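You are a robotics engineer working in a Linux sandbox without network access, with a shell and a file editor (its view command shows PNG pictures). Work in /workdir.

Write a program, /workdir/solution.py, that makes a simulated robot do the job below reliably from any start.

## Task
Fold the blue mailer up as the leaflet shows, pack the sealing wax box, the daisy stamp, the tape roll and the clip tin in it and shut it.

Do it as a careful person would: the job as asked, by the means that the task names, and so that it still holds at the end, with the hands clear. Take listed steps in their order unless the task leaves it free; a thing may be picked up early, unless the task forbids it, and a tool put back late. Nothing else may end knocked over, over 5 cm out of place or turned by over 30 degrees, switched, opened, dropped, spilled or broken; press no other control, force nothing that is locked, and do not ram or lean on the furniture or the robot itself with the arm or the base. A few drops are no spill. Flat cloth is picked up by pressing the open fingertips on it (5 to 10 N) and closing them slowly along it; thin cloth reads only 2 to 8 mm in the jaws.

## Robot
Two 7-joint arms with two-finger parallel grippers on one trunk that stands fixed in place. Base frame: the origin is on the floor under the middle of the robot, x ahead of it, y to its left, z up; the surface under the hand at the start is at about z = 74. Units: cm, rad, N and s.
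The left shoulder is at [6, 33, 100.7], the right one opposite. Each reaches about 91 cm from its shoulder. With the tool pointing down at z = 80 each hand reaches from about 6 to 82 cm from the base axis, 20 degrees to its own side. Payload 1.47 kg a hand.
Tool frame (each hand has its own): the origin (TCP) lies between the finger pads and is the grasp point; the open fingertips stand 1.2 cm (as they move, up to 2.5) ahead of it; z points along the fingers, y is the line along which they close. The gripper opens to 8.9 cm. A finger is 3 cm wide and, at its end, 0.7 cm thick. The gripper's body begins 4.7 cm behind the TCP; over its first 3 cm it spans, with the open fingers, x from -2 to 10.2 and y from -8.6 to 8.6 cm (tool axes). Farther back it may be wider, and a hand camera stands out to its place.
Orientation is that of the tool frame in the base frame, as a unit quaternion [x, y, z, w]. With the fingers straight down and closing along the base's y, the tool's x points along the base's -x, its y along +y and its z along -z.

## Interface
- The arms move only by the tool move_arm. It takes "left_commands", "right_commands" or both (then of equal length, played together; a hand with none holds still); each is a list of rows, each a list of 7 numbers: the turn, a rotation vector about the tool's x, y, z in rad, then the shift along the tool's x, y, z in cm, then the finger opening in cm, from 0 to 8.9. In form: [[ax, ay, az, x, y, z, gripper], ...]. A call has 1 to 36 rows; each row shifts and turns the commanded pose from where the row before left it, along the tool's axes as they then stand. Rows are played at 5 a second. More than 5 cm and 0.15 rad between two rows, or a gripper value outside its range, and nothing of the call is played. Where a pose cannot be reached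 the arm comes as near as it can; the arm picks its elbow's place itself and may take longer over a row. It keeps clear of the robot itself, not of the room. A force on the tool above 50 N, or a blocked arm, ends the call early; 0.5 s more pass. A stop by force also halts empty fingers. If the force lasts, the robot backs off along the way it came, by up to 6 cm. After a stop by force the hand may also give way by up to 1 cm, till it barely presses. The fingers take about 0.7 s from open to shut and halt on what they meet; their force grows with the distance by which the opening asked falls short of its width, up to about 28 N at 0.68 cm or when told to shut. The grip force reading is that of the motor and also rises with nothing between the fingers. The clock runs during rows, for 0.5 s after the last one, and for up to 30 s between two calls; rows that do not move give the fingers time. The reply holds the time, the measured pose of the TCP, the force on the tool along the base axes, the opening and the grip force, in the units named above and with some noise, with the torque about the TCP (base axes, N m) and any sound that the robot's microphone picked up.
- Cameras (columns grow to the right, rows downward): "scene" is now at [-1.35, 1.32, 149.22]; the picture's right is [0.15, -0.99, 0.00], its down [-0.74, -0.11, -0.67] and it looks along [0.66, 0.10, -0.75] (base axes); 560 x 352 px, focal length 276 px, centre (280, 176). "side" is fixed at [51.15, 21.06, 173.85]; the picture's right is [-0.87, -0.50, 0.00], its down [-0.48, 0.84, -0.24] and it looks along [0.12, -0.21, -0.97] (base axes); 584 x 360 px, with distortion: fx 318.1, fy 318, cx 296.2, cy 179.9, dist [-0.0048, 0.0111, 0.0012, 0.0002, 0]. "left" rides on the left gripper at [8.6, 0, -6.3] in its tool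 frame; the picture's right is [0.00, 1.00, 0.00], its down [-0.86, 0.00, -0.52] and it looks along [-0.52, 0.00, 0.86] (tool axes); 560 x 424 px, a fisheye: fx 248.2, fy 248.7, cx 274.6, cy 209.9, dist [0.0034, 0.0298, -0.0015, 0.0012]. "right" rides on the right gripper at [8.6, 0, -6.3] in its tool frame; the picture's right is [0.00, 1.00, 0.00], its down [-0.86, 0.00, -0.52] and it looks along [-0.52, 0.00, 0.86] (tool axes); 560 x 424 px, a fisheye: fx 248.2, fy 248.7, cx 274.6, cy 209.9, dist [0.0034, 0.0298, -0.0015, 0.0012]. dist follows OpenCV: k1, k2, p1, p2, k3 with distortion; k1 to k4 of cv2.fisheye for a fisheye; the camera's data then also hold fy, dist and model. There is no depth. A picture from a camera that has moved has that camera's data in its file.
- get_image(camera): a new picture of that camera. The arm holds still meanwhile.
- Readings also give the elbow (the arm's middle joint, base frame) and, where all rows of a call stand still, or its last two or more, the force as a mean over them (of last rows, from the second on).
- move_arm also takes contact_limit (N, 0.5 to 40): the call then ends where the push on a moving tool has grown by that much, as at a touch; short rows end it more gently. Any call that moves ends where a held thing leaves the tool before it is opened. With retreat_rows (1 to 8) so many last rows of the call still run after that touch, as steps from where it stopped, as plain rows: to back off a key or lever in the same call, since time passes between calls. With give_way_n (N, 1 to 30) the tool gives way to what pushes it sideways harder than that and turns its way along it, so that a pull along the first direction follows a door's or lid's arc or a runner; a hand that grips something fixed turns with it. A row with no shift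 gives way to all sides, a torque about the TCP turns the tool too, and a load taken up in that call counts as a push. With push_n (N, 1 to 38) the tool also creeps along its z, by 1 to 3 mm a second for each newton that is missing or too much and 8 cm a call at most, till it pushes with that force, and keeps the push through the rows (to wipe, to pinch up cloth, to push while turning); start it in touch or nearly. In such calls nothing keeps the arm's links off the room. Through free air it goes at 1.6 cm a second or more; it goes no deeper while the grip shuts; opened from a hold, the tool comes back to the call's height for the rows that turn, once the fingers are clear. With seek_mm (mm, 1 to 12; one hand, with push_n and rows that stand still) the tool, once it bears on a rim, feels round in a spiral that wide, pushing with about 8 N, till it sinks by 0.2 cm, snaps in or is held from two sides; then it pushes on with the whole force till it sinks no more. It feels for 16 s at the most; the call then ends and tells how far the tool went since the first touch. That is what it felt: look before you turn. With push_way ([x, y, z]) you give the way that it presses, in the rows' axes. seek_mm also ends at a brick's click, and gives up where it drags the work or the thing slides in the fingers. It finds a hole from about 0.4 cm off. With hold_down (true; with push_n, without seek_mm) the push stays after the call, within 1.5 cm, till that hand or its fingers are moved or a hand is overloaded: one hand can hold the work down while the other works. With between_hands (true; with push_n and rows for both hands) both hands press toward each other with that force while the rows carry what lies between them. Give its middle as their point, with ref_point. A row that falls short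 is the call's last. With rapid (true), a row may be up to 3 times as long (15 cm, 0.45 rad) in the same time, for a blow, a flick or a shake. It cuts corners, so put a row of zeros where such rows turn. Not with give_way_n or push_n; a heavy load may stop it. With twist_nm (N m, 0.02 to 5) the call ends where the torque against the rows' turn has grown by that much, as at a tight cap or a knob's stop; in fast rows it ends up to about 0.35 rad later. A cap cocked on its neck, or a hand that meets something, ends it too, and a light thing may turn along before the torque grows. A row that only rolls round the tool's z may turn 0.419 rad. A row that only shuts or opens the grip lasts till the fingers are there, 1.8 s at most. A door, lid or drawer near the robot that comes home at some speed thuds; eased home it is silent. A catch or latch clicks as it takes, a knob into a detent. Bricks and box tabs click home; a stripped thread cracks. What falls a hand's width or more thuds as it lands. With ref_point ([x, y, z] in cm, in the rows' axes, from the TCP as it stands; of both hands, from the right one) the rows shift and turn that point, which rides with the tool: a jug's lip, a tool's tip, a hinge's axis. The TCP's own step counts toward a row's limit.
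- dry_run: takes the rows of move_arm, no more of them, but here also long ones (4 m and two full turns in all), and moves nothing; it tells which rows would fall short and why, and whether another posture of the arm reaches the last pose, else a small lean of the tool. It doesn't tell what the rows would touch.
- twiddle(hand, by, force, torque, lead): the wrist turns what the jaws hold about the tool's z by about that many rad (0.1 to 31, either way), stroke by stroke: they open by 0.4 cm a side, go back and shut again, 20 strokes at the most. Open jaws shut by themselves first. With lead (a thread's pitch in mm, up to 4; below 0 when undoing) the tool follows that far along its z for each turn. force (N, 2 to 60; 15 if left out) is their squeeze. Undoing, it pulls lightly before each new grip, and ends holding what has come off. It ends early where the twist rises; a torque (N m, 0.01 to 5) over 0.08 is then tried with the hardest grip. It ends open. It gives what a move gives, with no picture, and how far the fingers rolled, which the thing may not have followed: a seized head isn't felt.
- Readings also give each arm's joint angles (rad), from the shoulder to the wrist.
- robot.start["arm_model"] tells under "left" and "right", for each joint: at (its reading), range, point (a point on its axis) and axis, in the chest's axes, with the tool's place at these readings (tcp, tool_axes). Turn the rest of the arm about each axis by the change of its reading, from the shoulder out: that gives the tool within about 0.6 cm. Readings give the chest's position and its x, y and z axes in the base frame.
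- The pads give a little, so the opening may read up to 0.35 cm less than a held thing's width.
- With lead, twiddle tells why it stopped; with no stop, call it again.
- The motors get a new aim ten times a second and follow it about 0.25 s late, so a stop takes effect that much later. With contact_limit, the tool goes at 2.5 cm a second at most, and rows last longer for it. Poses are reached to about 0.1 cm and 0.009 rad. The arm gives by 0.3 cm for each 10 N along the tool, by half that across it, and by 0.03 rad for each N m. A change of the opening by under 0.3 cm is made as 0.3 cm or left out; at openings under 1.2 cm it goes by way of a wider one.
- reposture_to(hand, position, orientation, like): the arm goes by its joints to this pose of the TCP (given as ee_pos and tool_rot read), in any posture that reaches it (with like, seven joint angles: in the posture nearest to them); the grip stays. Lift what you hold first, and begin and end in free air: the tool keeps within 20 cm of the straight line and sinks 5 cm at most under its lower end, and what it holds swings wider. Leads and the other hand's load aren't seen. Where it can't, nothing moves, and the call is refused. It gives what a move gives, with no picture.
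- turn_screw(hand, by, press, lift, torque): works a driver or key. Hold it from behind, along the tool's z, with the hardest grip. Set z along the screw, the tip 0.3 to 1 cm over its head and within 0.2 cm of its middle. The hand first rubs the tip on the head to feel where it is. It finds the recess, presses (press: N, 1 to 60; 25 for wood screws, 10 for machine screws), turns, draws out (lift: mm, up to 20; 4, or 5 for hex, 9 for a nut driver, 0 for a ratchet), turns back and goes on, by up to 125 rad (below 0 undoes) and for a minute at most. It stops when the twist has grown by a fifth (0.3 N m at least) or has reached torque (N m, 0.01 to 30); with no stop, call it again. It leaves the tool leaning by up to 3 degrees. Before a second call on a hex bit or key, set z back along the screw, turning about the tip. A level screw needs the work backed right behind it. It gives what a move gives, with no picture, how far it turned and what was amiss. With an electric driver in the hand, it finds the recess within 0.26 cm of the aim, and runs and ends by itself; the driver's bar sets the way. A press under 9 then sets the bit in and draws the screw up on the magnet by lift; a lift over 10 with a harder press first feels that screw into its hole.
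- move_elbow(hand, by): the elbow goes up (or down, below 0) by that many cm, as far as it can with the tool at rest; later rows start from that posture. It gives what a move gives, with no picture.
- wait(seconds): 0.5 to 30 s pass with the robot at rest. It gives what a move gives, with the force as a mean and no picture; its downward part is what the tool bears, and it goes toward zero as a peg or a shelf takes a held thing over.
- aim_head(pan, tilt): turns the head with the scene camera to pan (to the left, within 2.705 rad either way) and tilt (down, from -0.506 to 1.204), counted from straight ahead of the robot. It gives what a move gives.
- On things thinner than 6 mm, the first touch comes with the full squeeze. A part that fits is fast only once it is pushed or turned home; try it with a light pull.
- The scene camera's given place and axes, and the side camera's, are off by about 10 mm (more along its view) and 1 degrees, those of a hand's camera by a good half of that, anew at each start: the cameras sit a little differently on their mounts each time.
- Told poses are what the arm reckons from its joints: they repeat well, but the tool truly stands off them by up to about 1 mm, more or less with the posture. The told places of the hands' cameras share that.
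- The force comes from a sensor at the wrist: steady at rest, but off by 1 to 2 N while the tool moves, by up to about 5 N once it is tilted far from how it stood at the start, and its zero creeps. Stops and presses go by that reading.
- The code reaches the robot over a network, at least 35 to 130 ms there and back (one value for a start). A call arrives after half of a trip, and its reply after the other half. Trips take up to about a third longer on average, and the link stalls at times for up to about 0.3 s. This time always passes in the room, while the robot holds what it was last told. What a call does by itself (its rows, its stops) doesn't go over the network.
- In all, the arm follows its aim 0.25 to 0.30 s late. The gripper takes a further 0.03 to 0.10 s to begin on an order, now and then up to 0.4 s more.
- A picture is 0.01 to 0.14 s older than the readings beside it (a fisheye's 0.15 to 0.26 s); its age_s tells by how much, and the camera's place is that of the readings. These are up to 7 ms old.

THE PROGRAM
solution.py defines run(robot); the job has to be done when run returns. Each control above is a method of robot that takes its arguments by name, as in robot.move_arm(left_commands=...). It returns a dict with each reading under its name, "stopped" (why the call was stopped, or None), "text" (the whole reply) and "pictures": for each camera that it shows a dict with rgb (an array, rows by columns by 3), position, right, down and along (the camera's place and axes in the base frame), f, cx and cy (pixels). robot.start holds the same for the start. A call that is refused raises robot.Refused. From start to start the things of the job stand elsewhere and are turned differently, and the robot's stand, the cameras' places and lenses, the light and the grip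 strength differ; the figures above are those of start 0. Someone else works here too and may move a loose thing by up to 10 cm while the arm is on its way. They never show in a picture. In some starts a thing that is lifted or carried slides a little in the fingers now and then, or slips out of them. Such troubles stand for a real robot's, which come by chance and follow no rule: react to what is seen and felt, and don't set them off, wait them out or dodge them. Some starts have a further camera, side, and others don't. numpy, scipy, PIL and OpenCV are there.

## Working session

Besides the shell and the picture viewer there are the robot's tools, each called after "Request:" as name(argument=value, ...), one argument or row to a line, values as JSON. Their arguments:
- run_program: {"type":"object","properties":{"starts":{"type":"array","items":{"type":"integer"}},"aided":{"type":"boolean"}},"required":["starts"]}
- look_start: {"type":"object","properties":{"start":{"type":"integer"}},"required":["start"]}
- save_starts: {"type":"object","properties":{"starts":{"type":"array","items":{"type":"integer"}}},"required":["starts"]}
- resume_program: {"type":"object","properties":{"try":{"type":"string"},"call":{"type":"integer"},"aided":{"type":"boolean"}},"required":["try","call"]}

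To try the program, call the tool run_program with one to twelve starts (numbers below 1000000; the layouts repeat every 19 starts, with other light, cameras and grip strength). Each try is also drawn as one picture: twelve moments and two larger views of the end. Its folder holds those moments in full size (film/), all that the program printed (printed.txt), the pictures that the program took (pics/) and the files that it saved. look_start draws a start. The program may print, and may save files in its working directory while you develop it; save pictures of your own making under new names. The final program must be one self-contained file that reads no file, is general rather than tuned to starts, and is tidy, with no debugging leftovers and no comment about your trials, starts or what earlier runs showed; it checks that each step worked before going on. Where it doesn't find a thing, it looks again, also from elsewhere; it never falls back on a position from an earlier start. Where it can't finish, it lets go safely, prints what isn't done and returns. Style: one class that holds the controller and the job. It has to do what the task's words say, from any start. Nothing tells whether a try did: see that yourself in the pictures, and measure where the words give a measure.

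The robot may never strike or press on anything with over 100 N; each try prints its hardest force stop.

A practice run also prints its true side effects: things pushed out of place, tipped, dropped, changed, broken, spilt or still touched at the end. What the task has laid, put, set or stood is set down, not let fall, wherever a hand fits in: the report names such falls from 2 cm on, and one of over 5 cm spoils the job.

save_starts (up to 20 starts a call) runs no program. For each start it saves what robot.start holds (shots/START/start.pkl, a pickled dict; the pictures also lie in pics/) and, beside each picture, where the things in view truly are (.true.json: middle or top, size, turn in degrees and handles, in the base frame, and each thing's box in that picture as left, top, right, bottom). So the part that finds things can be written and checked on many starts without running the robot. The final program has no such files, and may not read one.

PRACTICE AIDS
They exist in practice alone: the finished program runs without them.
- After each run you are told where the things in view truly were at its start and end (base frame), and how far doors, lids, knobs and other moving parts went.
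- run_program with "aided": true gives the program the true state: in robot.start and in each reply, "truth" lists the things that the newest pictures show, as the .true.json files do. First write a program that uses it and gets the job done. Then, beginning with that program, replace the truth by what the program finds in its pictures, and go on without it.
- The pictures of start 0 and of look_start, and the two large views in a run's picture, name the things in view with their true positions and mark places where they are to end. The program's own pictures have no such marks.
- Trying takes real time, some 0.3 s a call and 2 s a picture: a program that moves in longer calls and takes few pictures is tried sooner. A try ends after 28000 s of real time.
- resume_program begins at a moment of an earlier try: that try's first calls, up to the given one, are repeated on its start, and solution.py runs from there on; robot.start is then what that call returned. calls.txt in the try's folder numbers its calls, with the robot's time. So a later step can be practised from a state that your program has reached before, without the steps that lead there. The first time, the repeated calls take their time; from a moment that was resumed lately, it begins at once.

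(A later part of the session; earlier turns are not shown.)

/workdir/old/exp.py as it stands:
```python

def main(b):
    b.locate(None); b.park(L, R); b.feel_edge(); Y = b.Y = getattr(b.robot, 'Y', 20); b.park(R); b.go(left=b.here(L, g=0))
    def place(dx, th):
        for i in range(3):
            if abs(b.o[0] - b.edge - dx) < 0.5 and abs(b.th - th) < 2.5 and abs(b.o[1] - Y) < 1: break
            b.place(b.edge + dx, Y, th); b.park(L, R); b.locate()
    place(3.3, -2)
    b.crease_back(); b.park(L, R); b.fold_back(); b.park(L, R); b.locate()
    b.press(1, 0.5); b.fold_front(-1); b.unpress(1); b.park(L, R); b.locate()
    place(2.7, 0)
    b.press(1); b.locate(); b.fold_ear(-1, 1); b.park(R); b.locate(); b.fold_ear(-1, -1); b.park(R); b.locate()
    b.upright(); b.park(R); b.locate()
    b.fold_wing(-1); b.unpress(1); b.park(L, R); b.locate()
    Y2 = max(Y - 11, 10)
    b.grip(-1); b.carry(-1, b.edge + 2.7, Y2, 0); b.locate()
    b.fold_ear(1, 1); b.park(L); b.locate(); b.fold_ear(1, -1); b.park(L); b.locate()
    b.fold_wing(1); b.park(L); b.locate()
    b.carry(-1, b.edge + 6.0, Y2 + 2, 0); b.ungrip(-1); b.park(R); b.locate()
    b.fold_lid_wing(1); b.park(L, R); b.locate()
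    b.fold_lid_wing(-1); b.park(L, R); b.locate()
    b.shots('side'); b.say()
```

```bash
cd /workdir && cat d_steps.py
```

```text
    # ---- Folding

    def feel_edge(self):
        """Finds the table's front edge by running a finger against it."""
        x, attitude = self.origin[0] - 19, lean(0, 0, 90)
        low = self.table - 1.5 + fingertip(0)
        self.move(RIGHT, [(np.array([x, -12, z]), attitude, 0) for z in (90, low)])
        reply = self.move(RIGHT, [self.here(RIGHT, (16, 0, 0))], step=0.5, contact_limit=4)
        self.edge = reply['right_ee_pos'][0] + 1.1
        self.move(RIGHT, [self.here(RIGHT, (-2, 0, 0)), self.here(RIGHT, (-2, 0, 18))])
        self.rest(RIGHT)

    def slide(self, x, y, heading):
        """Drags the blank over the table with a fingertip on each of its side wings."""
        def fingers(z):
            leans = {1: lean(-60, 12, -90), -1: lean(70, 35, 90)}
            return {HAND[s]: self.touch((0, 14 * s, z), self.frame.T @ a - (0, 0, self.heading)) for s, a in leans.items()}

        def path(stages):
            return {hand: [stage[hand] for stage in stages] for hand in (LEFT, RIGHT)}

        start = np.array([*self.origin[:2], self.heading])
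        way = ((x, y, heading) - start) * 1.22
        above, down, drag = [fingers(14), fingers(0.8)], [fingers(-0.3)] * 2, []
        count = int(np.ceil(max(np.linalg.norm(way[:2]) / 0.8, abs(way[2]) / 3)))
        for t in np.arange(1, count + 1) / count:
            self.set_frame((start + way * t)[:2], start[2] + way[2] * t)
            drag.append(fingers(-0.3))
        leave = [fingers(1.5), fingers(12)]
        for hand, whole in path(above + drag + leave).items():
            self.ready(hand, whole)
        self.move_both(path(above))
        self.move_both(path(down), step=0.4)
        self.move_both(path(drag + leave))
        self.rest(LEFT, RIGHT)

    def crease_back(self):
        """Pins the back wall down and tips the floor up against it, which leaves the back crease half set."""
        def pin(u, z):
            return self.touch((u, 3, z), lean(180, 20, 0))

        def hook(u, z, v=-3.5):
            return self.touch((u, v, z), lean(25, 35), AHEAD)

        def lift(a):
            return self.touch((5.6 - 15 * cos(a), -3.5, 15 * sin(a)), lean(25, np.interp(a, (0, 90), (35, 55))), (1, 0, 0.3))

        unpin = [pin(9.7, 2), pin(9.7, 10), pin(4.2, 18)]
        arc = [lift(a) for a in (*np.linspace(-5, 95, 15), *np.linspace(95, 20, 8))] + [hook(-16, 3), hook(-16, 14, -13.5)]
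        self.ready(LEFT, [pin(9.2, 9), *unpin])
        self.ready(RIGHT, [hook(-15, 8), hook(-14, -1.8), *arc])
        self.move_both({LEFT: [pin(9.2, 0.8)], RIGHT: [hook(-14, -1.8)]})
        self.move_both({LEFT: [pin(9.2, -0.5)] * 2, RIGHT: [hook(-9.8, -1.8)] * 2}, step=1.5)
        self.move(RIGHT, arc)
        self.move(LEFT, unpin)
        self.rest(LEFT, RIGHT)

    def behind(self, angle, radius=None, v=None):
        """The right fingertips against the outside of the back wall or lid, which stand at `angle`."""
        if radius is None:
            knots = (28, 45, 62, 77, 88, 98, 115, 135, 165)
            radius = np.interp(angle, knots, (12, 11.5, 10.5, 8.7, 7, 5.5, 5.1, 5, 5))
            v = np.interp(angle, knots, (-10.4, -10.4, -10.2, -9.2, -7.6, -6.6, -5.8, -5.5, -5.8))
        azimuth = np.interp(angle, (45, 85), (85, 105)) - self.heading
        attitude = lean(azimuth, np.interp(angle, (90, 135, 160), (70, 50, 28)), azimuth - 90)
        return self.touch((5.6 + radius * cos(angle), v, radius * sin(angle)), attitude, (-sin(angle), 0, cos(angle)))

    def fold_back(self, raised=38):
        """Presses the raised floor down, which lifts the lid, then pushes the back wall over from behind."""
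        def pin(a, off):
            place = (5.6 - 7.1 * cos(a) + off * sin(a), -5, 7.1 * sin(a) + off * cos(a))
            return self.touch(place, lean(0, 52 - a, -90), (-sin(a), 0, -cos(a)))

        def shifted(waypoint, shift):
            return waypoint[0] + shift, *waypoint[1:]

        down = [pin(a, 0.3) for a in np.linspace(raised, 3, 9)] + [pin(0, 0), shifted(pin(0, -0.4), (-0.3, 0, 0))]
        beside, away = self.behind(28, 12, -19), self.behind(50, 8, -20)
        over = [self.behind(a) for a in np.linspace(28, 169, 29)]
        back = [self.behind(a, 5, v) for a, v in zip(np.linspace(155, 70, 8), np.linspace(-5.6, -7, 8))] + [away]
        self.ready(LEFT, [pin(raised, 12), pin(raised, 2), *down, pin(0, 12)])
        self.ready(RIGHT, [shifted(beside, (-8, -6, 16)), beside, *over, *back, shifted(away, (-8, -6, 14))])
        self.move_both({LEFT: [pin(raised, 2)], RIGHT: [shifted(beside, (0, 0, 6))]})
        self.move(LEFT, down)
        self.move(RIGHT, [beside, over[0]], step=2.5)
        self.move(RIGHT, over[1:])
        self.call('wait', seconds=5)
        self.move(RIGHT, back)
        self.move_both({LEFT: [pin(0, 1.5), pin(0, 12)], RIGHT: [shifted(away, (0, 0, 2)), shifted(away, (-8, -6, 14))]})
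        self.angles.update(back=90, lid=-10)
        self.rest(LEFT, RIGHT)

    def pin(self, u, z):
        return self.touch((u, 4.5, z), lean(-90, 20, 90))

    def pin_floor(self, u):
        """The left hand, which is just above the floor, presses it on to the table."""
        self.move(LEFT, [self.pin(u, 0.8), self.pin(u, 0.1)] + [self.pin(u - 0.45, -0.6)] * 2, step=0.7)

    def turn_to_edge(self):
        """Drags the right side wall round the pinning finger until it overhangs the table enough to be hooked."""
        def finger(z, angle=0):
            return self.touch((0, 4.5, 0) + turn('z', angle) @ (2, -18, z), lean(30, 25, 20))

        angle = np.degrees(1.2 * (self.overhang(-1) - 3) / 17.5)
        above, drag = [finger(14), finger(0.8)], [finger(-0.3, a) for a in np.linspace(0, angle, 6)]
        leave = [finger(1.5, angle), finger(14, angle)]
        self.ready(RIGHT, above + drag + leave)
        self.move(RIGHT, above)
        self.move(RIGHT, drag, step=0.4)
        self.move(RIGHT, leave)
        self.rest(RIGHT)

    def before(self, angle):
        """The right fingertips against the outside of the front wall, which stands at `angle`."""
        attitude = lean(20, np.interp(angle, (120, 160), (35, 20)))
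        return self.touch((-5.6 - 4.4 * cos(angle), -4.5, 4.4 * sin(angle)), attitude, AHEAD)

    def fold_front(self):
        """Hooks the front wall where it overhangs the table and folds it over."""
        def free(u, v, z):
            return self.touch((u, v, z), lean(20, 35), AHEAD)

        under = [free(-15, -7.5, 8), free(-14, -4.5, -1.8), free(-9.9, -4.5, -1.8)]
        over = [self.before(a) for a in np.linspace(-20, 168, 21)]
        back = [self.before(a) for a in np.linspace(150, 70, 7)] + [free(-11, -5.5, 5), free(-11, -9.5, 12)]
        self.ready(RIGHT, under + over + back)
        self.move(RIGHT, under + over)
        self.call('wait', seconds=5)
        self.move(RIGHT, back)
        self.angles['front'] = 87
        self.rest(RIGHT)

    def fold_ear(self, s, wall):
        """Folds the ear of the front or back wall on side s (1 left, -1 right) into the box."""
        hand, name, t = HAND[s], f'{HAND[s]} {wall} ear', 1 if wall == 'back' else -1

        def push(angle, off=0, up=0, out=0):
            place, way = on_panel({wall: 86.5 + 2.5 * s, name: angle}, name, np.interp(angle, (90, 150), (7.8, 6.9)) * t, (12.24 + out) * s)
            attitude = lean(s * np.interp(angle, (0, 50), (-110, -85)), 49, 10 * s) if t > 0 else lean(-62 * s, 26, 0)
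            return self.touch(place - off * way + (0, 0, up), attitude, way)

        near = [push(-38, 2, 10, 5), push(-38, 2, 4, 2)] if t > 0 else [push(-38, 2, 12)]
        over = [push(-38, 1.5)] + [push(a) for a in np.linspace(-35, 158, 17)]
        back = [push(a) for a in np.linspace(150, 70, 6)] + [push(65, 1, 3, 3), push(65, 1, 16, 3)]
        self.ready(hand, near + over + back)
        self.move(hand, near + over)
        self.call('wait', seconds=3)
        self.move(hand, back)
        self.angles[name] = 88
        self.rest(hand)

    def square_walls(self):
        """Nudges the back wall (by way of the lid) and the front wall upright, which lowers their ears."""
        def lid(u, z):
            return self.touch((u, -4.5, z), lean(75, 50, 0), (-1, 0, 0))

        free = self.touch((-11, -9.5, 12), lean(20, 35), AHEAD)
        for near, push in (([lid(16, 27), lid(16, 17.5)], [lid(11, 18.5), lid(5.4, 18.5)]),
                           ([free, self.before(58), self.before(75)], [self.before(85), self.before(92)])):
            self.ready(RIGHT, near + push + near[::-1])
            self.move(RIGHT, near)
            self.move(RIGHT, push, step=np.linalg.norm(push[1][0] - push[0][0]) / 5)
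            self.move(RIGHT, near[::-1])
            self.rest(RIGHT)
        self.angles['lid'] = 0

    def overhang(self, s):
        """How far the side wall s sticks out over the table's edge where it is hooked."""
        return self.edge - (self.origin + self.frame @ (-5.55, 13 * s, 0))[0]

    def jaw(self, s, u, out, z, gap, roll=0, tilt=25, finger=1):
        """The tip of the outer (1) or inner (-1) finger `out` cm outside the crease of the side wall s."""
        attitude = attitude_of(turn('y', -tilt) @ turn('x', -s * roll) @ FLIP)
        return self.at((u, s * (9.08 + out), z), attitude, gap, (0, -finger * s * gap / 2, 0))

    def palm(self, s, z, gap):
        """The fingers astride the side wall s, leaning so far that the palm reaches its top."""
        return self.jaw(s, 2.6, gap / 2 - 0.24, z, gap, tilt=45)

    def rolling(self, s):
        """The path on which the inner finger curls the inner wall over while the outer one backs the wall."""
        return [self.jaw(s, -1.4, -1.6, 9, 4.5, 40, finger=-1), self.jaw(s, -0.2, 0.45, 5.3, 4.5, 40),
                self.jaw(s, -0.2, 0.45, 5, 4.5, 18), self.jaw(s, -0.2, 0.4, 4.2, 4), self.jaw(s, -0.2, 0.35, 3, 2.9),
                self.jaw(s, -0.2, 0.35, 2.2, 2.7)]

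    def ready_for_side(self, s, start):
        self.ready(HAND[s], start + self.rolling(s) + [self.palm(s, 1.4, 0.6), *self.leave_side(s)])

    def raise_right_side(self):
        """Hooks the right side wall where it overhangs the table and stands it up."""
        def hook(a, u=-4.4, radius=4.0):
            return self.at((u, -9.08 - radius * cos(a) - sin(max(a, 0)), radius * sin(a)), lean(0, 35), 0, (1.5, 0, 0))

        under = [hook(50, -7.5, 12), hook(20, -7.5, 6), hook(-28, -7, 4.6)]
        up = [hook(a) for a in np.linspace(-20, 88, 14)]
        behind = [self.jaw(-1, -5.4, 1, 8.6, 0, 0, 35), self.jaw(-1, -5, 0.3, 9.3, 0, 40, 32)]
        self.ready_for_side(-1, under + up + behind)
        self.move(RIGHT, under)
        if self.move(RIGHT, [hook(-28, -4.4, 4.6)], step=0.7, contact_limit=6)['stopped']:
            raise Unfinished('the finger did not get under the side wall')
        self.move(RIGHT, up)
        self.move(RIGHT, behind, step=1.0)

    def raise_left_side(self):
        """The right hand tips the box by its wall; the left finger gets under the far wing and stands it up."""
        def finger(out, z):
            return self.jaw(1, -1.4, out, z, 0, 40)

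        def tipped(angle):
            place, attitude, gap = hold
            edge, roll = self.origin + self.frame @ (0, -9.2, 0), self.frame @ turn('x', angle) @ self.frame.T
            return edge + roll @ (place - edge), attitude_of(roll @ tool_axes(attitude)), gap

        hold = self.here(RIGHT)
        up = [finger(r * cos(a), r * sin(a)) for a, r in zip(np.linspace(24, 91, 12), np.linspace(10.3, 9.3, 12))]
        self.ready_for_side(1, [finger(13.5, 9), finger(13.5, 1.4), finger(9.9, 1.4)] + up)
        self.move_both({LEFT: [finger(13.5, 1.4)], RIGHT: [tipped(10)]}, step=2, swing=0.04)
        self.move(LEFT, [finger(9.9, 1.4)], step=1.0)
        self.move_both({LEFT: [finger(9.7, 3.2), up[0]], RIGHT: [tipped(9), tipped(0)]}, step=1.0, swing=0.04)
        self.move(LEFT, up)

    def roll_over(self, s):
        """Rolls the inner wall over the ears and presses its tabs into their slots until they click."""
        hand, clicks = HAND[s], self.clicks
        self.move(hand, self.rolling(s), step=0.8)
        self.move(hand, [self.jaw(s, -0.2, 0.3, z, gap) for z, gap in ((2.45, 2.2), (2.7, 1.75), (3, 1.3), (3, 1.3))])
        for depth in (1.4, 1.1, 0.9):
            self.move(hand, [self.palm(s, 2.9, 1.3)] * 2 + [self.palm(s, 2.9, 0.6)] * 4, step=1.0)
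            self.move(hand, [self.palm(s, depth, 0.6)] * 3, step=0.3)
            self.move(hand, [self.palm(s, depth, 1.3)] * 4 + [self.palm(s, 2.9, 1.3)])
            if self.clicks > clicks:
                self.angles.update({f'{hand} {name}': 90 for name in ('wall', 'wall top', 'inner wall')})
                return
        raise Unfinished(f'the {hand} wall did not click home')

    def grip_side(self, s):
        """Shuts the fingers, which stand astride the finished side wall s."""
        self.move(HAND[s], [self.jaw(s, -0.2, 0.5, 2.6, 1.5)] * 2 + [self.jaw(s, -0.2, -0.24, 2.6, 0)] * 4, step=1.5)

    def leave_side(self, s):
        return [self.jaw(s, -0.2, 1, 2.8, 2.5)] * 3 + [self.jaw(s, -0.2, 1, 9, 2.5), self.jaw(s, -0.5, 2, 15, 2.5)]

    def carry(self, s, x, y, heading):
        """Slides the box by its gripped side wall."""
        place, attitude, gap = self.here(HAND[s])
        swing, arm = turn('z', heading - self.heading), place - self.origin
        attitude = swing @ attitude + (0, 0, heading - self.heading)
        self.set_frame((x, y), heading)
        self.move(HAND[s], [(self.origin + swing @ arm, attitude, gap)], step=1.0, swing=0.05)

    def release_side(self, s):
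        self.move(HAND[s], self.leave_side(s))
        self.rest(HAND[s])

    def fold_lid_wing(self, s):
        """Folds the lid's wing on side s while the other hand holds the lid by its top."""
        hand, other, name = HAND[s], HAND[-s], HAND[s] + ' lid wing'
        stand = {'back': 89, 'lid': -12}

        def grip(up, gap):
            place = on_panel(stand, 'lid', 20.8, -3.8 * s)[0] + (0.23 * up - 0.09, -0.3 * s * up, up)
            return self.at(place, attitude_of(turn('y', 13) @ tool_axes(lean(90 * s, 35, -90 * s)), -90 * s), gap)

        def push(angle, off=0, up=0, out=0):
            place, way = on_panel({**stand, name: angle}, name, 17.3, (11.4 + out) * s)
            attitude = lean(s * np.interp(angle, (0, 50, 150), (-105, -88, -70)), 42, 10 * s)
            return self.touch(place - off * way + (0, 0, up), attitude, way)

        near = [push(0, 2.5, 10, 3), push(0, 1.5)]
        over = [push(a) for a in np.linspace(0, 162, 15)]
        back = [push(a) for a in np.linspace(150, 70, 6)] + [push(65, 2, 3, 3), push(65, 2, 12, 3)]
        self.ready(other, [grip(11, 0), grip(0, 0), grip(10, 0)])
        self.move(other, [grip(10, 6)] * 3 + [grip(0, 6)] + [grip(0, 0)] * 5)
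        self.ready(hand, near + over + back)
        self.move(hand, near + over)
        self.call('wait', seconds=5)
        self.move(hand, back)
        self.move(other, [grip(0, 4)] * 3 + [grip(10, 4)])
        self.angles[name] = 88
        self.rest(LEFT, RIGHT)
```

```bash
cd /workdir && cat e_pack.py f_shut.py dev.py exp.py mk lg
```

```text
    # ---- Packing

    def transfer(self, name, top, heading, tilt):
        """The stretches of the way on which a gift is taken, carried round the lid and put into the mailer."""
        _, width, height, _, (u, v) = GIFTS[name]
        attitude, inside = lean(heading + 180, tilt, heading), lean(0, np.clip(tilt, 0, 16), 180)
        grasp = top - (0, 0, 1.05) - tool_axes(attitude)[:, 2] * fingertip(width)
        lies = self.frame.T @ (grasp - self.origin)
        lane = min(lies[1], -29 if lies[0] > -2 else -22)

        def take(up, gap, aside=0):
            return grasp + self.frame @ (0, aside, up), attitude, gap

        def put(u, v, up, gap):
            return *self.at((u, v, height - 0.87 + up), inside, width)[:2], gap

        return {'reach': [take(12, width + 2.4), take(0, width + 2.4)],
                'lift': [take(3.5, 0), take(3.5, 0, lane - lies[1]), put(-2, lane, 4, 0)],
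                'bring': [put(-2, -15.5, 7, 0), put(u, v, 7, 0), put(u, v, 1.6, 0)], 'lower': [put(u, v, -0.3, 0)],
                'leave': [put(u, v, 0, width + 0.5), put(u, v, 7, width + 0.5), put(-4, -22, 16, width + 0.5)]}

    def plan_transfer(self, name, top, along):
        """Picks the grasp that keeps the gripper clear of the lid and the arm at ease."""
        headings = np.arange(90, 226, 45) if GIFTS[name][3] else along % 180 + np.array([-180, 0, 180])
        plans = []
        for tilt in (12, 24) if GIFTS[name][3] else (12, 3, 24, -10):
            for heading in headings:
                way = self.transfer(name, top, heading, tilt)
                near = self.subdivide([way['reach'] + way['lift']], 2, 0.2)[0]
                clear = self.clearance(np.array([w[0] for w in near]), np.array([tool_axes(w[1]) for w in near]), near[0][2]).min()
                if clear > 0.5:
                    postures, cost = self.postures(RIGHT, sum(way.values(), []))
                    plans.append((cost + max(0, 2.5 - clear) + abs(tilt - 12) / 24 + abs(heading - 180) / 360, heading, tilt, postures, clear, self.plan_note))
            if plans and min(plan[0] for plan in plans) < 2.5:
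                break
        self.best = min(plans, key=lambda plan: plan[0]) if plans else None
        if not plans or min(plan[0] for plan in plans) > 8:
            raise Unfinished(f'there is no way to take the {name}')
        return min(plans, key=lambda plan: plan[0])[1:4]

    def pack(self, name):
        """Takes a gift from where it lies and sets it down in the mailer."""
        top, along = self.find_gift(name)
        heading, tilt, postures = self.plan_transfer(name, top, along)
        way = self.transfer(name, top, heading, tilt)
        self.plan_note = self.best[5]; log('plan', self.best[:3], self.best[4])
        self.reposture(RIGHT, way['reach'][0], postures)
        self.move(RIGHT, way['reach'][:1] + way['reach'], step=2.5)
        self.move(RIGHT, [self.here(RIGHT, gap=0)] * 4)
        self.move(RIGHT, way['lift'] + way['bring'], step=2.5)
        self.move(RIGHT, way['lower'], step=0.25, contact_limit=3)
        self.move(RIGHT, [self.here(RIGHT, gap=way['leave'][0][2])] * 3 + way['leave'][1:], step=2.5)

    # ---- Shutting

    def on_tuck(self, lid, tuck, off=0):
        """The right fingertips against the outside of the tuck flap, at these angles of lid and flap."""
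        place, way = on_panel({'back': 90, 'lid': lid, 'tuck': tuck}, 'tuck', 25.2, -1.5)
        azimuth, tilt = (np.interp(lid + tuck, (20, 90, 140, 172), values) for values in ((80, 25, 20, 20), (50, 22, 30, 20)))
        return self.touch(place - off * way, lean(azimuth, tilt, np.interp(lid + tuck, (20, 90), (0, 20))), way)

    def shut(self):
        """Brings the lid down, bends the tuck flap over the front wall, guides it in behind it and presses the lid home."""
        def stop(u, z):
            return self.touch((u, 0, z), lean(-110, 25, 0), (-1, 0, 0))

        def on_lid(z):
            return self.touch((-3.2, -1.5, z), lean(20, 20))

        start = self.angles['lid'] - 12
        place, attitude, gap = behind = self.on_tuck(start, 0, 1)
        down = [(place + (0, 0, 8), attitude, gap), behind] + [self.on_tuck(lid, 0) for lid in np.linspace(start, 88, 12)]
        bend = [self.on_tuck(*angles) for angles in ((88, 15), (87, 30), (85.5, 45), (83, 60), (78, 75), (71, 85), (64, 92),
                                                     (58, 99), (57, 108), (63, 108), (68, 105))]
        press = [self.on_tuck(66, 103, 1.5), self.touch((-6.5, -1.5, 14), lean(20, 20)), on_lid(14), on_lid(10)]
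        self.ready(RIGHT, down + bend + press + [on_lid(5), on_lid(20)])
        self.move(RIGHT, down)
        self.angles['lid'] = 88
        self.ready(LEFT, [stop(8, 16), stop(8, 3.5), stop(5.4, 3.5)])
        self.move(LEFT, [stop(7, 3.5)])
        self.move(LEFT, [stop(5.4, 3.5)], step=0.4)
        self.set_frame(self.origin + self.frame @ (-0.3, 0, 0), self.heading)
        for waypoint in bend:
            self.move(RIGHT, [(waypoint[0] + self.frame @ (-0.3, 0, 0), *waypoint[1:])], step=0.6)
        self.move(RIGHT, press, step=1.5)
        self.move(RIGHT, [on_lid(5)], step=0.3, contact_limit=7)
        self.move(RIGHT, [on_lid(8), on_lid(20)], step=1.5)
        self.move(LEFT, [stop(8, 3.5), stop(8, 16)], step=2)
        self.rest(LEFT, RIGHT)


import sys, pickle, time, base64
np.set_printoptions(precision=2, suppress=True, linewidth=200)
L, R = LEFT, RIGHT
LOG = open('log.txt', 'w')
def log(*a): print(*a, file=LOG, flush=True)
fmt = lambda v: '[' + ' '.join(f'{x:.1f}' for x in v) + ']'
class Dev(MailerJob):
    def __init__(self, robot):
        self.n = 0; self.T = {}; self.old = {}
        self.resumed = 'arm_model' not in robot.start or robot.start['clock'] > 1
        if 'arm_model' not in robot.start: robot.start['arm_model'] = ARM_MODEL
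        super().__init__(robot); self.keep(robot.start)
    def keep(self, r):
        for t in r.get('truth', []) or []: self.T[t['name']] = t
    def who(self):
        f = sys._getframe(2)
        while f.f_code.co_name in ('move', 'move_both', 'reposture', 'ready', 'rest', 'call', 'pic'): f = f.f_back
        return f.f_code.co_name
    def tip(self, h):
        M = Rotation.from_quat(self.reading[h + '_tool_rot']).as_matrix()
        p = np.array(self.reading[h + '_ee_pos']) + M[:, 2] * fingertip(self.reading[h + '_finger_gap'])
        return self.frame.T @ (p - self.origin)
    def call(self, name, **kw):
        try: r = super().call(name, **kw)
        except self.robot.Refused as e:
            log('REFUSED', name, str(e)[:200]); raise
        self.n += 1; self.keep(r)
        if name == 'reposture_to':
            h = kw['hand']; d = np.abs(np.array(r[h + '_joint angles']) - kw['like']).max()
            if list(kw['like']) != list(REST[h][2]): log(f"#{self.n} {self.who()} ready {h[0]} {fmt(kw['like'])} off {d:.1f} cost {fmt(self.plan_note)}", r['stopped'] or '')
            elif d > .3 or r['stopped']: log(f'#{self.n} rest {h} off {d:.1f}', r['stopped'])
        if name in ('move_arm', 'wait'):
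            self.say(self.who() if name == 'move_arm' else 'wait', [h for h in (L, R) if h + '_commands' in kw])
            extra = [l for l in r['text'].split('\n') if not l.startswith(('clock', 'left_', 'right_', 'chest', 'head pan', 'hardest', 'stops so', 'truth')) and 'joints allow' not in l]
            if extra: log('   !!', ' / '.join(extra)[:260], [fmt(r[h + '_joint angles']) for h in (L, R) if 'short' in r['text']])
        return r
    def say(self, tag='', hands=(L, R)):
        r = self.reading
        s = ' '.join(f"{h[0].upper()}{fmt(self.tip(h))} F{fmt(self.frame.T @ np.array(r[h + '_wrist_force']))}" + (f" g{r[h + '_finger_gap']}" if r[h + '_finger_gap'] > .05 else '') for h in hands)
        now = {t['name'][12:]: t['now'] for t in r.get('truth', []) if 'now' in t}
        ch = {k: v for k, v in now.items() if abs(v - self.old.get(k, 0)) > 1.4}; self.old.update(ch)
        ang = ', '.join(f"{k} {v:.0f}" for k, v in ch.items()).replace('left ', 'L').replace('right ', 'R').replace(' wall', '')
        m = [t for t in r.get('truth', []) if t['name'] == 'blue mailer']
        ms = f"{fmt(self.frame.T @ (np.array(m[0]['centre']) - self.origin))} y{(m[0]['yaw'] + 90 - self.heading + 180) % 360 - 180:.0f} t{m[0]['tilt']}" if m else ''
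        log(f"#{self.n} {tag}: {s} | {ms} {ang}")
    def pic(self, *cams):
        for c in cams: r = self.call('get_image', camera=c)
        return r
    def find_gift(self, name):
        self.pic('scene'); t = self.T[name]; log('gift', name, t['centre'], t['yaw'], t['tilt'])
        return np.array([*t['centre'][:2], t['foot_top_z'][1]]), t['yaw']
    def gifts(self):
        self.pic('side', 'right')
        log('gifts', [(n[:5], fmt(self.frame.T @ (self.T[n]['centre'] - self.origin)), round(self.T[n]['yaw'] - self.heading), self.T[n]['tilt']) for n in GIFTS])
    def locate(self, cam='scene'):
        if cam: self.pic(cam)
        m = self.T['blue mailer']
        self.set_frame(m['centre'], (m['yaw'] + 90 + 90) % 360 - 90)
        log(f'#{self.n} locate', self.origin, self.heading, 'tilt', m['tilt'], 'clock', self.reading['clock'])

SKIP = ('robot', 'reading', 'arms', 'resumed')
def run(robot):
    b = Dev(robot); first = None
    assert b.resumed == bool(STATE)
    if b.resumed:
        first, state = pickle.loads(base64.b64decode(STATE)); vars(b).update(state); b.keep(robot.start)
    try:
        for name, step in stages(b):
            if first and name != first: continue
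            first = None
            if 'fake' not in vars(robot): open(f'state_{name}.txt', 'wb').write(base64.b64encode(pickle.dumps((name, {k: v for k, v in vars(b).items() if k not in SKIP}))))
            log(f'== {name} after call {b.n}'); step()
    except Unfinished as e: log('STOP', e); b.say('STOP'); b.pic('scene', 'left', 'right')

def stages(b):
    def begin():
        b.locate(None); b.move_both({h: [b.here(h, gap=0)] for h in (L, R)}); b.rest(L, R); b.feel_edge()
        T = b.T.get('gift tray'); b.Y = vars(b.robot).get('Y', 20)
        if T:
            c, s = abs(cos(T['yaw'])), abs(sin(T['yaw'])); b.Y = max(12, T['centre'][1] + (T['size'][0] * s + T['size'][1] * c) / 2 + 24)
        b.left_bound = max(b.Y + 45, 55); log('edge', b.edge, 'Y', b.Y)
        for i in range(3):
            if abs(b.origin[0] - b.edge - 3.3) < 0.5 and abs(b.heading + 7) < 3 and abs(b.origin[1] - b.Y) < 1: break
            b.slide(b.edge + 3.3, b.Y, -8); b.locate()
    def back(): b.crease_back(); b.fold_back(); b.locate()
    def pull(least):
        for i in range(3):
            log('overhang', b.overhang(-1))
            if b.overhang(-1) > least: break
            b.turn_to_edge(); b.locate()
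    def front():
        above = [b.pin(-2.4, 16), b.pin(0.6, 7), b.pin(1.6, 0.8)]
        b.ready(L, above + above[::-1]); b.move(L, above); b.pin_floor(1.6)
        b.fold_front(); b.locate(); b.move(L, [b.here(L, (0, 0, 1.5))], step=0.5); b.pin_floor(0); b.locate()
    def right_ears(): b.fold_ear(-1, 'back'); b.locate(); b.fold_ear(-1, 'front'); b.locate(); pull(2.4)
    def square(): b.square_walls(); b.locate(); pull(2.0)
    def right_wall():
        b.raise_right_side(); b.roll_over(-1); b.grip_side(-1); b.move(L, [b.here(L, d) for d in ((0, 0, 2.5), (-1, 0, 9), (-4, 0, 19))]); b.rest(L); b.locate()
    def left_ears():
        b.carry(-1, max(52, b.edge + 2.5), b.Y - 11, 0); b.locate()
        b.fold_ear(1, 'back'); b.locate(); b.fold_ear(1, 'front'); b.locate()
    def left_wall():
        b.carry(-1, max(b.edge + 6.2, 56), b.Y - 11, 0); b.locate()
        b.raise_left_side(); b.roll_over(1); b.release_side(1); b.locate()
        b.carry(-1, b.edge + 5.5, min(b.Y - 5, max(b.Y - 10, 15)), 0); b.release_side(-1); b.locate()
    def pack():
        for n in GIFTS: b.pack(n); b.locate(); b.gifts()
        b.rest(R)
    def wings():
        b.fold_lid_wing(1); b.locate(); b.fold_lid_wing(-1); b.locate()
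    def shut():
        b.pic('side'); b.angles['lid'] = b.T['blue mailer lid']['now']; b.shut(); b.locate(); b.pic('side', 'right'); b.say(); b.gifts()
    return [(f.__name__, f) for f in (begin, back, front, right_ears, square, right_wall, left_ears, left_wall, pack, wings, shut)]
#!/bin/bash
# ./mk            fresh build;  ./mk RUN STAGE   build that resumes at this stage of that run
cd /workdir; cat a_head.py b_motion.py c_vision.py d_steps.py e_pack.py f_shut.py dev.py armmodel.py exp.py > solution.py
if [ -n "$2" ]; then d=$(ls -d runs/$1*); [ -f $d/state_$2.txt ] || { echo NO STATE; echo "raise SystemExit" > solution.py; exit 1; }; echo "STATE = '$(cat $d/state_$2.txt)'" >> solution.py; echo $d $(grep "^== $2 " $d/log.txt); else echo "STATE = None" >> solution.py; fi
python3 -m py_compile solution.py
#!/bin/bash
d=$(ls -d /workdir/runs/* | sort | tail -${1:-1}); for x in $d; do echo == $x; cat $x/log.txt; done
```

```bash
cd /workdir && ls runs/046*/ runs/046*/film && tail -30 runs/046*/log.txt | cut -c1-220; cat runs/046*/calls.txt | tail -25 | cut -c1-200
```

```text
runs/046_start12/:
calls.txt
film
film.png
log.txt
pics
printed.txt
solution.py
state_shut.txt
state_wings.txt

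runs/046_start12/film:
00_293s.png
01_309s.png
02_329s.png
03_350s.png
04_369s.png
05_392s.png
06_408s.png
07_432s.png
08_437s.png
09_460s.png
10_482s.png
11_482s.png
#177 fold_lid_wing: R[4.5 -4.5 11.5] F[-1.5 1.1 -0.1] | [0.2 0.0 0.1] y0 t0 Rlid wing 164, lid -13
#178 wait:  | [0.2 0.0 0.1] y0 t0 
#179 fold_lid_wing: R[3.5 -13.0 24.3] F[-0.9 1.3 0.3] | [0.2 0.0 0.1] y0 t0 Rlid wing 96
#180 fold_lid_wing: L[10.1 6.8 25.0] F[1.3 1.2 -0.9] g4.0 | [0.2 0.0 0.1] y0 t0 lid -15
#183 locate [54.4  8.6 74. ] 0.0 tilt 0 clock 436.6
== shut after call 183
#185 shut ready r [0.6 0.6 -0.4 1.3 1.2 1.1 -0.2] off 0.0 cost [0.0 0.0 0.4 0.0 0.0 0.0 0.0 0.2 0.2] 
#186 shut: R[-7.0 -1.0 6.8] F[0.0 0.6 0.1] | [-19.9 -11.9 -64.8] y-157 t90 
   !! heard: thud, thud, thud []
#187 shut ready l [0.0 0.6 0.3 1.4 0.3 1.2 0.2] off 0.0 cost [0.0 0.0 0.0 0.0 0.0 0.0 0.0 0.2 4.1] 
#188 shut: L[8.5 -0.1 3.2] F[1.0 0.6 -0.3] | [-19.9 -11.9 -64.8] y-157 t90 
#189 shut: L[7.0 -0.1 3.3] F[1.0 0.1 -0.6] | [-19.9 -11.9 -64.8] y-157 t90 
#190 shut: R[-7.1 -1.0 5.9] F[-0.3 0.6 -0.1] | [-19.6 -11.9 -64.8] y-157 t90 
#191 shut: R[-8.0 -1.3 4.8] F[-0.2 0.7 -0.3] | [-19.6 -11.9 -64.8] y-157 t90 
#192 shut: R[-8.7 -1.7 3.7] F[0.0 0.7 0.0] | [-19.6 -11.9 -64.8] y-157 t90 
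#193 shut: R[-8.3 -1.7 3.5] F[-0.2 0.4 -0.2] | [-19.6 -11.9 -64.8] y-157 t90 
#194 shut: R[-7.7 -1.6 4.2] F[-0.3 0.7 -0.1] | [-19.6 -11.9 -64.8] y-157 t90 
#195 shut: R[-7.3 -1.7 5.4] F[-0.3 0.8 -0.3] | [-19.6 -11.9 -64.8] y-157 t90 
#196 shut: R[-6.7 -1.6 6.5] F[-0.3 0.6 -0.2] | [-19.6 -11.9 -64.8] y-157 t90 
#197 shut: R[-6.2 -1.7 7.6] F[-0.2 0.7 -0.4] | [-19.6 -11.9 -64.8] y-157 t90 
#198 shut: R[-5.6 -1.7 7.5] F[-0.3 0.6 0.0] | [-19.6 -11.9 -64.8] y-157 t90 
#199 shut: R[-5.9 -1.6 6.6] F[-0.2 0.5 0.0] | [-19.6 -11.9 -64.8] y-157 t90 
#200 shut: R[-6.1 -1.7 5.7] F[0.1 0.5 0.1] | [-19.6 -11.9 -64.8] y-157 t90 
#201 shut: R[-1.6 -1.1 10.5] F[-0.1 0.5 -0.1] | [-19.6 -11.9 -64.8] y-157 t90 
#202 shut: R[-1.9 -1.1 5.5] F[-0.2 0.5 -0.2] | [-19.6 -11.9 -64.8] y-157 t90 
#203 shut: R[-2.0 -1.0 20.5] F[-0.2 0.4 -0.3] | [-19.6 -11.9 -64.8] y-157 t90 
#204 shut: L[9.4 -0.1 15.7] F[1.1 0.5 -0.6] | [-19.6 -11.9 -64.8] y-157 t90 
#207 locate [34.5 -3.3 74. ] 203.0 tilt 90 clock 481.6
#209 : L[-22.3 -33.2 27.6] F[-0.3 0.1 0.0] R[-7.8 8.5 27.6] F[-0.4 -0.4 -0.2] | [0.0 0.0 -64.8] y0 t90 
gifts [('seali', '[-0.2 -1.9 -72.4]', -180, 0), ('daisy', '[-1.8 -12.4 -72.9]', -260, 0), ('tape ', '[3.5 -26.1 -73.0]', -45, 0), ('clip ', '[-0.1 -5.5 -72.3]', -210, 180)]
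187 447.2 s reposture_to
188 448.7 s move_arm
189 451.0 s move_arm
190 452.1 s move_arm
191 453.4 s move_arm
192 454.6 s move_arm
193 455.4 s move_arm
194 457.2 s move_arm
195 458.6 s move_arm
196 459.8 s move_arm
197 460.9 s move_arm
198 461.9 s move_arm
199 463.1 s move_arm
200 464.2 s move_arm
201 468.3 s move_arm
202 472.3 s move_arm
203 474.9 s move_arm
204 477.3 s move_arm
205 479.5 s reposture_to
206 481.6 s reposture_to
207 481.7 s get_image
208 481.8 s get_image
209 481.9 s get_image
210 482.0 s get_image
211 482.1 s get_image
```

```bash
cd /workdir && cat model.py dry.py mont.py cam.py
```

```text
import numpy as np, cv2
from scipy.spatial.transform import Rotation as Rot
def tipz(g): return 1.2 - 4.204 + np.sqrt(5.5 ** 2 - (3.5465 - (8.89 - g) / 2) ** 2)
def rect(u0,u1,v0,v1): return [(u0,v0),(u1,v0),(u1,v1),(u0,v1)]
# name: parent, point on hinge, outward direction, outline
P = {'base': (None,(0,0),(1,0),rect(-5.6,5.6,-9.08,9.08)),
 'front': ('base',(-5.6,0),(-1,0),rect(-11.2,-5.6,-8.84,8.84)),
 'back': ('base',(5.6,0),(1,0),rect(5.6,11.2,-8.84,8.84)),
 'lid': ('back',(11.2,0),(1,0),rect(11.2,21.8,-8.0,8.0)),
 'tuck': ('lid',(21.8,0),(1,0),[(21.8,-7.65),(24.6,-7.65),(26.2,-7),(26.9,-5.4),(26.9,5.4),(26.2,7),(24.6,7.65),(21.8,7.65)])}
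for s,n in ((1,'L'),(-1,'R')):
    for t,w,m in ((-1,'front','f'),(1,'back','b')):
        P['ear'+m+n]=(w,(0,s*8.84),(0,s),[(t*u,s*v) for u,v in [(5.8,8.84),(11,8.84),(11,11.2),(9.5,13.8),(5.8,13.8)]])
    P['outer'+n]=('base',(0,s*9.08),(0,s),rect(-5.55,5.55,s*9.08,s*14.78))
    P['top'+n]=('outer'+n,(0,s*14.78),(0,s),rect(-5.4,5.4,s*14.78,s*15.26))
    P['inner'+n]=('top'+n,(0,s*15.26),(0,s),[(-5.3,s*15.26),(5.3,s*15.26),(5,s*20.7),(-5,s*20.7)])
    P['wing'+n]=('lid',(0,s*7.9),(0,s),[(u,s*v) for u,v in [(11.35,7.9),(11.6,9),(12.3,10.1),(13.3,11.1),(14.6,12),(16,12.8),(19.75,12.8),(21.4,7.9)]])
def frames(ang):
    F={}
    for n,(par,p,d,_) in P.items():
        if par is None: F[n]=np.eye(4); F[n][2,3]=0.09; continue
        M=Rot.from_rotvec(np.radians(ang.get(n,0))*np.cross([*d,0],[0,0,1])).as_matrix(); T=np.eye(4); T[:3,:3]=M; q=np.array([*p,0.]); T[:3,3]=q-M@q
        F[n]=F[par]@T
    return F
def box(lo,hi,d=0.35):
    ax=[np.linspace(a,b,max(2,int(abs(b-a)/d)+2)) for a,b in zip(lo,hi)]
    G=np.stack(np.meshgrid(*ax,indexing='ij'),-1); m=np.ones(G.shape[:3],bool); m[1:-1,1:-1,1:-1]=False
    return G[m]
def bar(a,b,r,d=0.35):
    a,b=np.array(a,float),np.array(b,float); B=box(-np.array(r),np.array(r),d)
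    return np.concatenate([B+a+(b-a)*t for t in np.linspace(0,1,int(np.linalg.norm(b-a)/0.6)+2)])
_G={}
def gripper(g):
    if g in _G: return _G[g]
    t=tipz(g); o={}
    for s,n in ((1,'+'),(-1,'-')):
        o['pad'+n]=np.r_[box((-1.5,s*g/2,t-3.8),(1.5,s*(g/2+.55),t),.2),box((-1.5,s*(g/2+.55),t-4.3),(1.5,s*(g/2+1.1),t-1),.2)]
        o['link'+n]=np.r_[bar((0,s*(g/2+.7),t-4.5),(0,s*(g/2+2.4),t-5.9),(.8,.5,.5)),bar((0,s*(g/2+2.4),t-5.9),(0,s*(g/2+4.2),t-6.6),(.8,.5,.5)),bar((0,s*(g/2+3.6),t-6.6),(0,s*3.5,-8),(.8,.5,.5))]
    o['body']=np.r_[box((-2.7,-4.7,-8),(2.7,4.7,-4.7)),box((-3.3,-5.3,-14),(3.3,5.3,-8))]
    o['box']=box((-6,-2,-14),(-3.4,2,-8))
    o['cam']=np.r_[box((7.7,-1.3,-9.5),(10.3,1.3,-6.3)),bar((3,0,-11.8),(9,0,-9),(.5,1,.5))]
    a,z=np.meshgrid(np.linspace(0,6.28,50),np.linspace(-28,-14,28)); o['wrist']=np.c_[4.2*np.cos(a.ravel()),4.2*np.sin(a.ravel()),z.ravel()]
    _G[g]=o; return o
def polydist(q,poly):
    poly=np.array(poly,float); a=poly; b=np.roll(poly,-1,0); e=b-a
    w=q[:,None]-a; t=np.clip((w*e).sum(-1)/(e*e).sum(-1),0,1); d=np.linalg.norm(w-t[...,None]*e,axis=-1).min(1)
    c=e[:,0]*w[...,1]-e[:,1]*w[...,0]; ins=(c>=0).all(1)|(c<=0).all(1)
    return np.where(ins,0,d)
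def parts(tip,M,g,at=(0,0,0)):
    p=np.asarray(tip,float)-M@(np.asarray(at,float)+[0,0,tipz(g)])
    return {k:v@M.T+p for k,v in gripper(g).items()}
def check(ang,*tools,lim=1.0,skip=(),edge=-3.5):
    F=frames(ang); out=[]; PP=[parts(*t) for t in tools]
    for i,G in enumerate(PP):
        for k,pts in G.items():
            m=pts[:,0]>edge
            if m.any() and pts[m,2].min()<lim*0.5 and not k.startswith('pad'): out.append(f'{i}{k}/table {pts[m,2].min():.1f}')
            for n,T in F.items():
                if n in skip: continue
                q=(pts-T[:3,3])@T[:3,:3]; m=abs(q[:,2])<lim
                if not m.any(): continue
                d=np.hypot(polydist(q[m,:2],P[n][3]),q[m,2]).min()
                if d<lim:
                    ins=polydist(q[:,:2],P[n][3])==0; z=q[ins,2]
                    if len(z) and z.min()<0<z.max():
                        pen=np.array([-polyedge(q[abs(q[:,2])<.2,:2],P[n][3]),min(-z.min(),z.max())]); out.append(f'{i}{k}/{n} X{abs(pen).min():.1f}')
                    else: out.append(f'{i}{k}/{n} {d:.1f}')
    if len(PP)==2:
        from scipy.spatial import cKDTree
        d=cKDTree(np.concatenate(list(PP[0].values()))).query(np.concatenate(list(PP[1].values()))[::3])[0].min()
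        out.append(f'hands {d:.1f}')
    return ', '.join(out)
def polyedge(q,poly):
    if not len(q): return 0
    c=np.array(poly,np.float32); return max(0,max(cv2.pointPolygonTest(c,(float(a),float(b)),True) for a,b in q[::3]))
def draw(ang,*tools,s=7,size=300):
    F=frames(ang); ims=[]
    for A in (np.array([[0,-1,0],[-1,0,0.]]),np.array([[0,-1,0],[0,0,-1.]]),np.array([[1,0,0],[0,0,-1.]])):
        im=np.full((size,size,3),255,np.uint8); c=np.array([size/2,size*(.55 if A[1,2]==0 else .85)])
        for t,col in zip(tools,((60,60,200),(60,160,60))):
            for k,pts in parts(*t).items():
                q=(pts@A.T*s+c).astype(int); q=q[((q>=0)&(q<size)).all(1)]; im[q[:,1],q[:,0]]=(0,0,0) if k.startswith('pad') else col
        for n,T in F.items():
            q=np.c_[np.array(P[n][3]),np.zeros(len(P[n][3]))]@T[:3,:3].T+T[:3,3]
            cv2.polylines(im,[(q@A.T*s+c).astype(np.int32)],True,(200,80,0),1,cv2.LINE_AA)
        ims.append(im)
    return np.hstack(ims)
rad, deg = np.radians, np.degrees
sin = lambda a: np.sin(rad(a)); cos = lambda a: np.cos(rad(a))
Rx=lambda a: Rot.from_euler('x',a,degrees=True).as_matrix()
Ry=lambda a: Rot.from_euler('y',a,degrees=True).as_matrix()
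Rz=lambda a: Rot.from_euler('z',a,degrees=True).as_matrix()
D = np.diag([1., -1., -1.])
def lean(az, tilt, yaw=None):
    return Rz(az) @ Ry(-tilt) @ Rz((az if yaw is None else yaw) - az) @ D
def corner(M,d):
    e=M.T@(np.asarray(d,float)/np.linalg.norm(d)); return (1.5*np.tanh(8*e[0]),0.45*np.tanh(4*e[1]),0)
def on(ang,n,u,v,side=-1):
    T=frames(ang)[n]; return (T@[u,v,side*.09,1])[:3], -side*T[:3,2]
_C={}
def clear(ang,tool,target=(),other=None,edge=-3.5,cap=2.5):
    tip,M,g,at=tool
    if g not in _C:
        G=gripper(g); _C[g]=(np.concatenate([G[k][::3] for k in G if k.startswith('pad')]),np.concatenate([G[k][::5] for k in G if not k.startswith('pad')]))
    p=np.asarray(tip,float)-M@(np.asarray(at,float)+[0,0,tipz(g)]); pad,rest=[x@M.T+p for x in _C[g]]; both=np.r_[pad,rest]
    best=min(cap,rest[rest[:,0]>edge,2].min(initial=9),pad[:,2].min()+.8); pen=0
    for n,T in frames(ang).items():
        if n=='base' or abs(T[2,2])>.999: continue
        q=((rest if n in target else both)-T[:3,3])@T[:3,:3]; m=abs(q[:,2])<best
        if m.any(): best=min(best,np.hypot(polydist(q[m,:2],P[n][3]),q[m,2]).min())
        if n in target:
            q=(pad-T[:3,3])@T[:3,:3]; m=polydist(q[:,:2],P[n][3])==0
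            if m.any(): pen=max(pen,min(q[m,2].max(),-q[m,2].min()))
    if other is not None: best=min(best,other.query(rest[::2])[0].min()-1)
    return best-4*max(0,pen-.15)
def tree(t):
    from scipy.spatial import cKDTree
    return cKDTree(np.concatenate(list(parts(*t).values()))[::2])
def table(ang,p,d,target,azs,tilts,yaws,other=None,g=0):
    for yaw in yaws:
        print(f'  yaw{yaw:5d} '+' | '.join(' '.join(f'{max(-.9,clear(ang,(p,M,g,corner(M,d)),target,other)):4.1f}' for M in [lean(a,t,yaw) for t in tilts]) for a in azs))
"""kinematic dry run: python3 dry.py edge Y [grep]"""
import sys,os,pickle,numpy as np,runpy,inspect,time
os.environ['OMP_NUM_THREADS']='1'
from scipy.spatial.transform import Rotation as Rot
from kin import *
A=arms(0)
class Dry:
    class Refused(Exception): pass
    def __init__(s,edge,Y):
        st=pickle.load(open('/workdir/shots/0/start.pkl','rb')); s.fake=1; s.edge=edge; s.Y=Y; s.box=[edge+12,Y+1,12]
        s.q={h:np.array(st[h+'_joint angles']) for h in A}
        s.g={h:8.9 for h in A}; s.cmd={h:A[h].fk(s.q[h])[:2] for h in A}; s.start={**st,**s.reply()}
    def reply(s):
        r={'stopped':None,'text':'clock click','clock':0,'pictures':{},'truth':[{'name':'blue mailer','centre':[s.box[0],s.box[1],74.1],'yaw':s.box[2]-90,'tilt':0}]}
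        for h in A:
            p,M=s.cmd[h]; r.update({h+'_ee_pos':list(p),h+'_tool_rot':list(Rot.from_matrix(M).as_quat()),h+'_wrist_force':[0,0,0],h+'_finger_gap':s.g[h],h+'_gripper_force':0,h+'_joint angles':list(s.q[h])})
        return r
    def move_arm(s,left_commands=None,right_commands=None,**kw):
        st=inspect.stack(0); names=[f.function for f in st]
        for h,rows in (('left',left_commands),('right',right_commands)):
            p,M=s.cmd[h]
            for r in rows or []:
                assert np.linalg.norm(r[:3])<=.15 and np.linalg.norm(r[3:6])<=5
                p=p+M@np.array(r[3:6]); M=M@Rot.from_rotvec(r[:3]).as_matrix(); s.g[h]=r[6]
                s.q[h],e,_=A[h].ik(s.q[h],p,M)
                if e>.3: print('   short',names[3:6],h,round(e,1))
                if 'feel_edge' in names and 'contact_limit' in kw and p[0]>s.edge-1.1: break
            s.cmd[h]=(p,M)
        fr=[f.frame.f_locals for f in st if f.function in('slide','carry') and 'x' in f.frame.f_locals]
        if fr: s.box=[fr[0]['x'],fr[0]['y'],fr[0]['heading']]
        return s.reply()
    def reposture_to(s,hand,position,orientation,like):
        s.cmd[hand]=(np.array(position,float),Rot.from_quat(orientation).as_matrix()); s.q[hand]=A[hand].ik(like,*s.cmd[hand])[0]
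        return s.reply()
    def get_image(s,camera): return {'truth':s.reply()['truth']}
    def wait(s,seconds): return s.reply()
def go(a):
    d=f'/workdir/tmp/dry{a[0]}_{a[1]}'; os.makedirs(d,exist_ok=True); os.chdir(d); runpy.run_path('/workdir/solution.py')['run'](Dry(*a))
    out=[]
    for l in open('log.txt'):
        if ' ready ' in l:
            c=np.array(l.split('cost [')[1].split(']')[0].split(),float)
            if (c[:7].sum()>1.0 or c[7:].max()>1.2) if len(sys.argv)<2 else any(k in l for k in sys.argv[1:]): out.append(f'{a} {l.strip()}')
    return '\n'.join(out)
if __name__=='__main__':
    from multiprocessing import Pool
    print('cost: miss room ease wall inner low other | in out')
    with Pool(2) as P: print('\n'.join(P.map(go,[(47.8,20),(46,12),(46,27),(52,16),(52,27),(49,24)],1)))
import sys,glob,os
from PIL import Image, ImageDraw
def latest(): return sorted(glob.glob('/workdir/runs/*'),key=lambda p:int(os.path.basename(p).split('_')[0]))[-1]
if __name__=='__main__':
    a=sys.argv[1:]
    run=latest()
    if a and a[0].startswith('r='): run=sorted(glob.glob(f'/workdir/runs/{int(a[0][2:]):03d}_*'))[0]; a=a[1:]
    fs=sorted(f for f in glob.glob(run+'/pics/*.png') if not os.path.basename(f).startswith('000'))
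    if a: fs=[f for f in fs if any(k in os.path.basename(f) for k in a)]
    fs=fs[-9:]
    n=len(fs); cols=3 if n>4 else min(n,2)
    W,H=560,(424 if any('left' in f or 'right' in f for f in fs) else 360)
    M=Image.new('RGB',(W*cols,H*((n+cols-1)//cols)))
    for i,f in enumerate(fs):
        im=Image.open(f).convert('RGB')
        if 'left' in f or 'right' in f: im=im.rotate(180)
        im=im.point(lambda v:int(255*(v/255)**0.8))
        ImageDraw.Draw(im).text((5,5),os.path.basename(f),fill=(255,255,0)); M.paste(im,((i%cols)*W,(i//cols)*H))
    M.save('/workdir/tmp/a.png'); print(run,[os.path.basename(f) for f in fs])
import numpy as np, cv2, json
from PIL import Image
def load(path):
    c=json.load(open(path.replace('.png','.json'))); c['rgb']=np.array(Image.open(path).convert('RGB')); return c
def project(c,P):
    P=np.asarray(P,float); d=P-np.array(c['position'])
    x,y,z=d@np.array(c['right']),d@np.array(c['down']),d@np.array(c['along'])
    f=c['f'];fy=c.get('fy',f)
    if c.get('model')=='fisheye':
        r=np.hypot(x,y)+1e-9; t=np.arctan2(r,z); k=c['dist']; t2=t*t
        td=t*(1+t2*(k[0]+t2*(k[1]+t2*(k[2]+t2*k[3])))); u=x/r*td; v=y/r*td
    else:
        u=x/z; v=y/z
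        if 'dist' in c:
            k1,k2,p1,p2,k3=c['dist']; r2=u*u+v*v; s=1+r2*(k1+r2*(k2+r2*k3))
            u,v=u*s+2*p1*u*v+p2*(r2+2*u*u), v*s+p1*(r2+2*v*v)+2*p2*u*v
    return np.stack([c['cx']+f*u,c['cy']+fy*v],-1)
def rectify(c,o,yaw,xr,yr,z,res=20):
    xs=np.arange(xr[1],xr[0],-1/res); ys=np.arange(yr[1],yr[0],-1/res)
    X,Y=np.meshgrid(xs,ys,indexing='ij'); ca,sa=np.cos(yaw),np.sin(yaw)
    P=np.stack([o[0]+ca*X-sa*Y,o[1]+sa*X+ca*Y,np.full_like(X,z)],-1)
    uv=project(c,P).astype(np.float32)
    return cv2.remap(c['rgb'],uv[...,0],uv[...,1],cv2.INTER_CUBIC)
```

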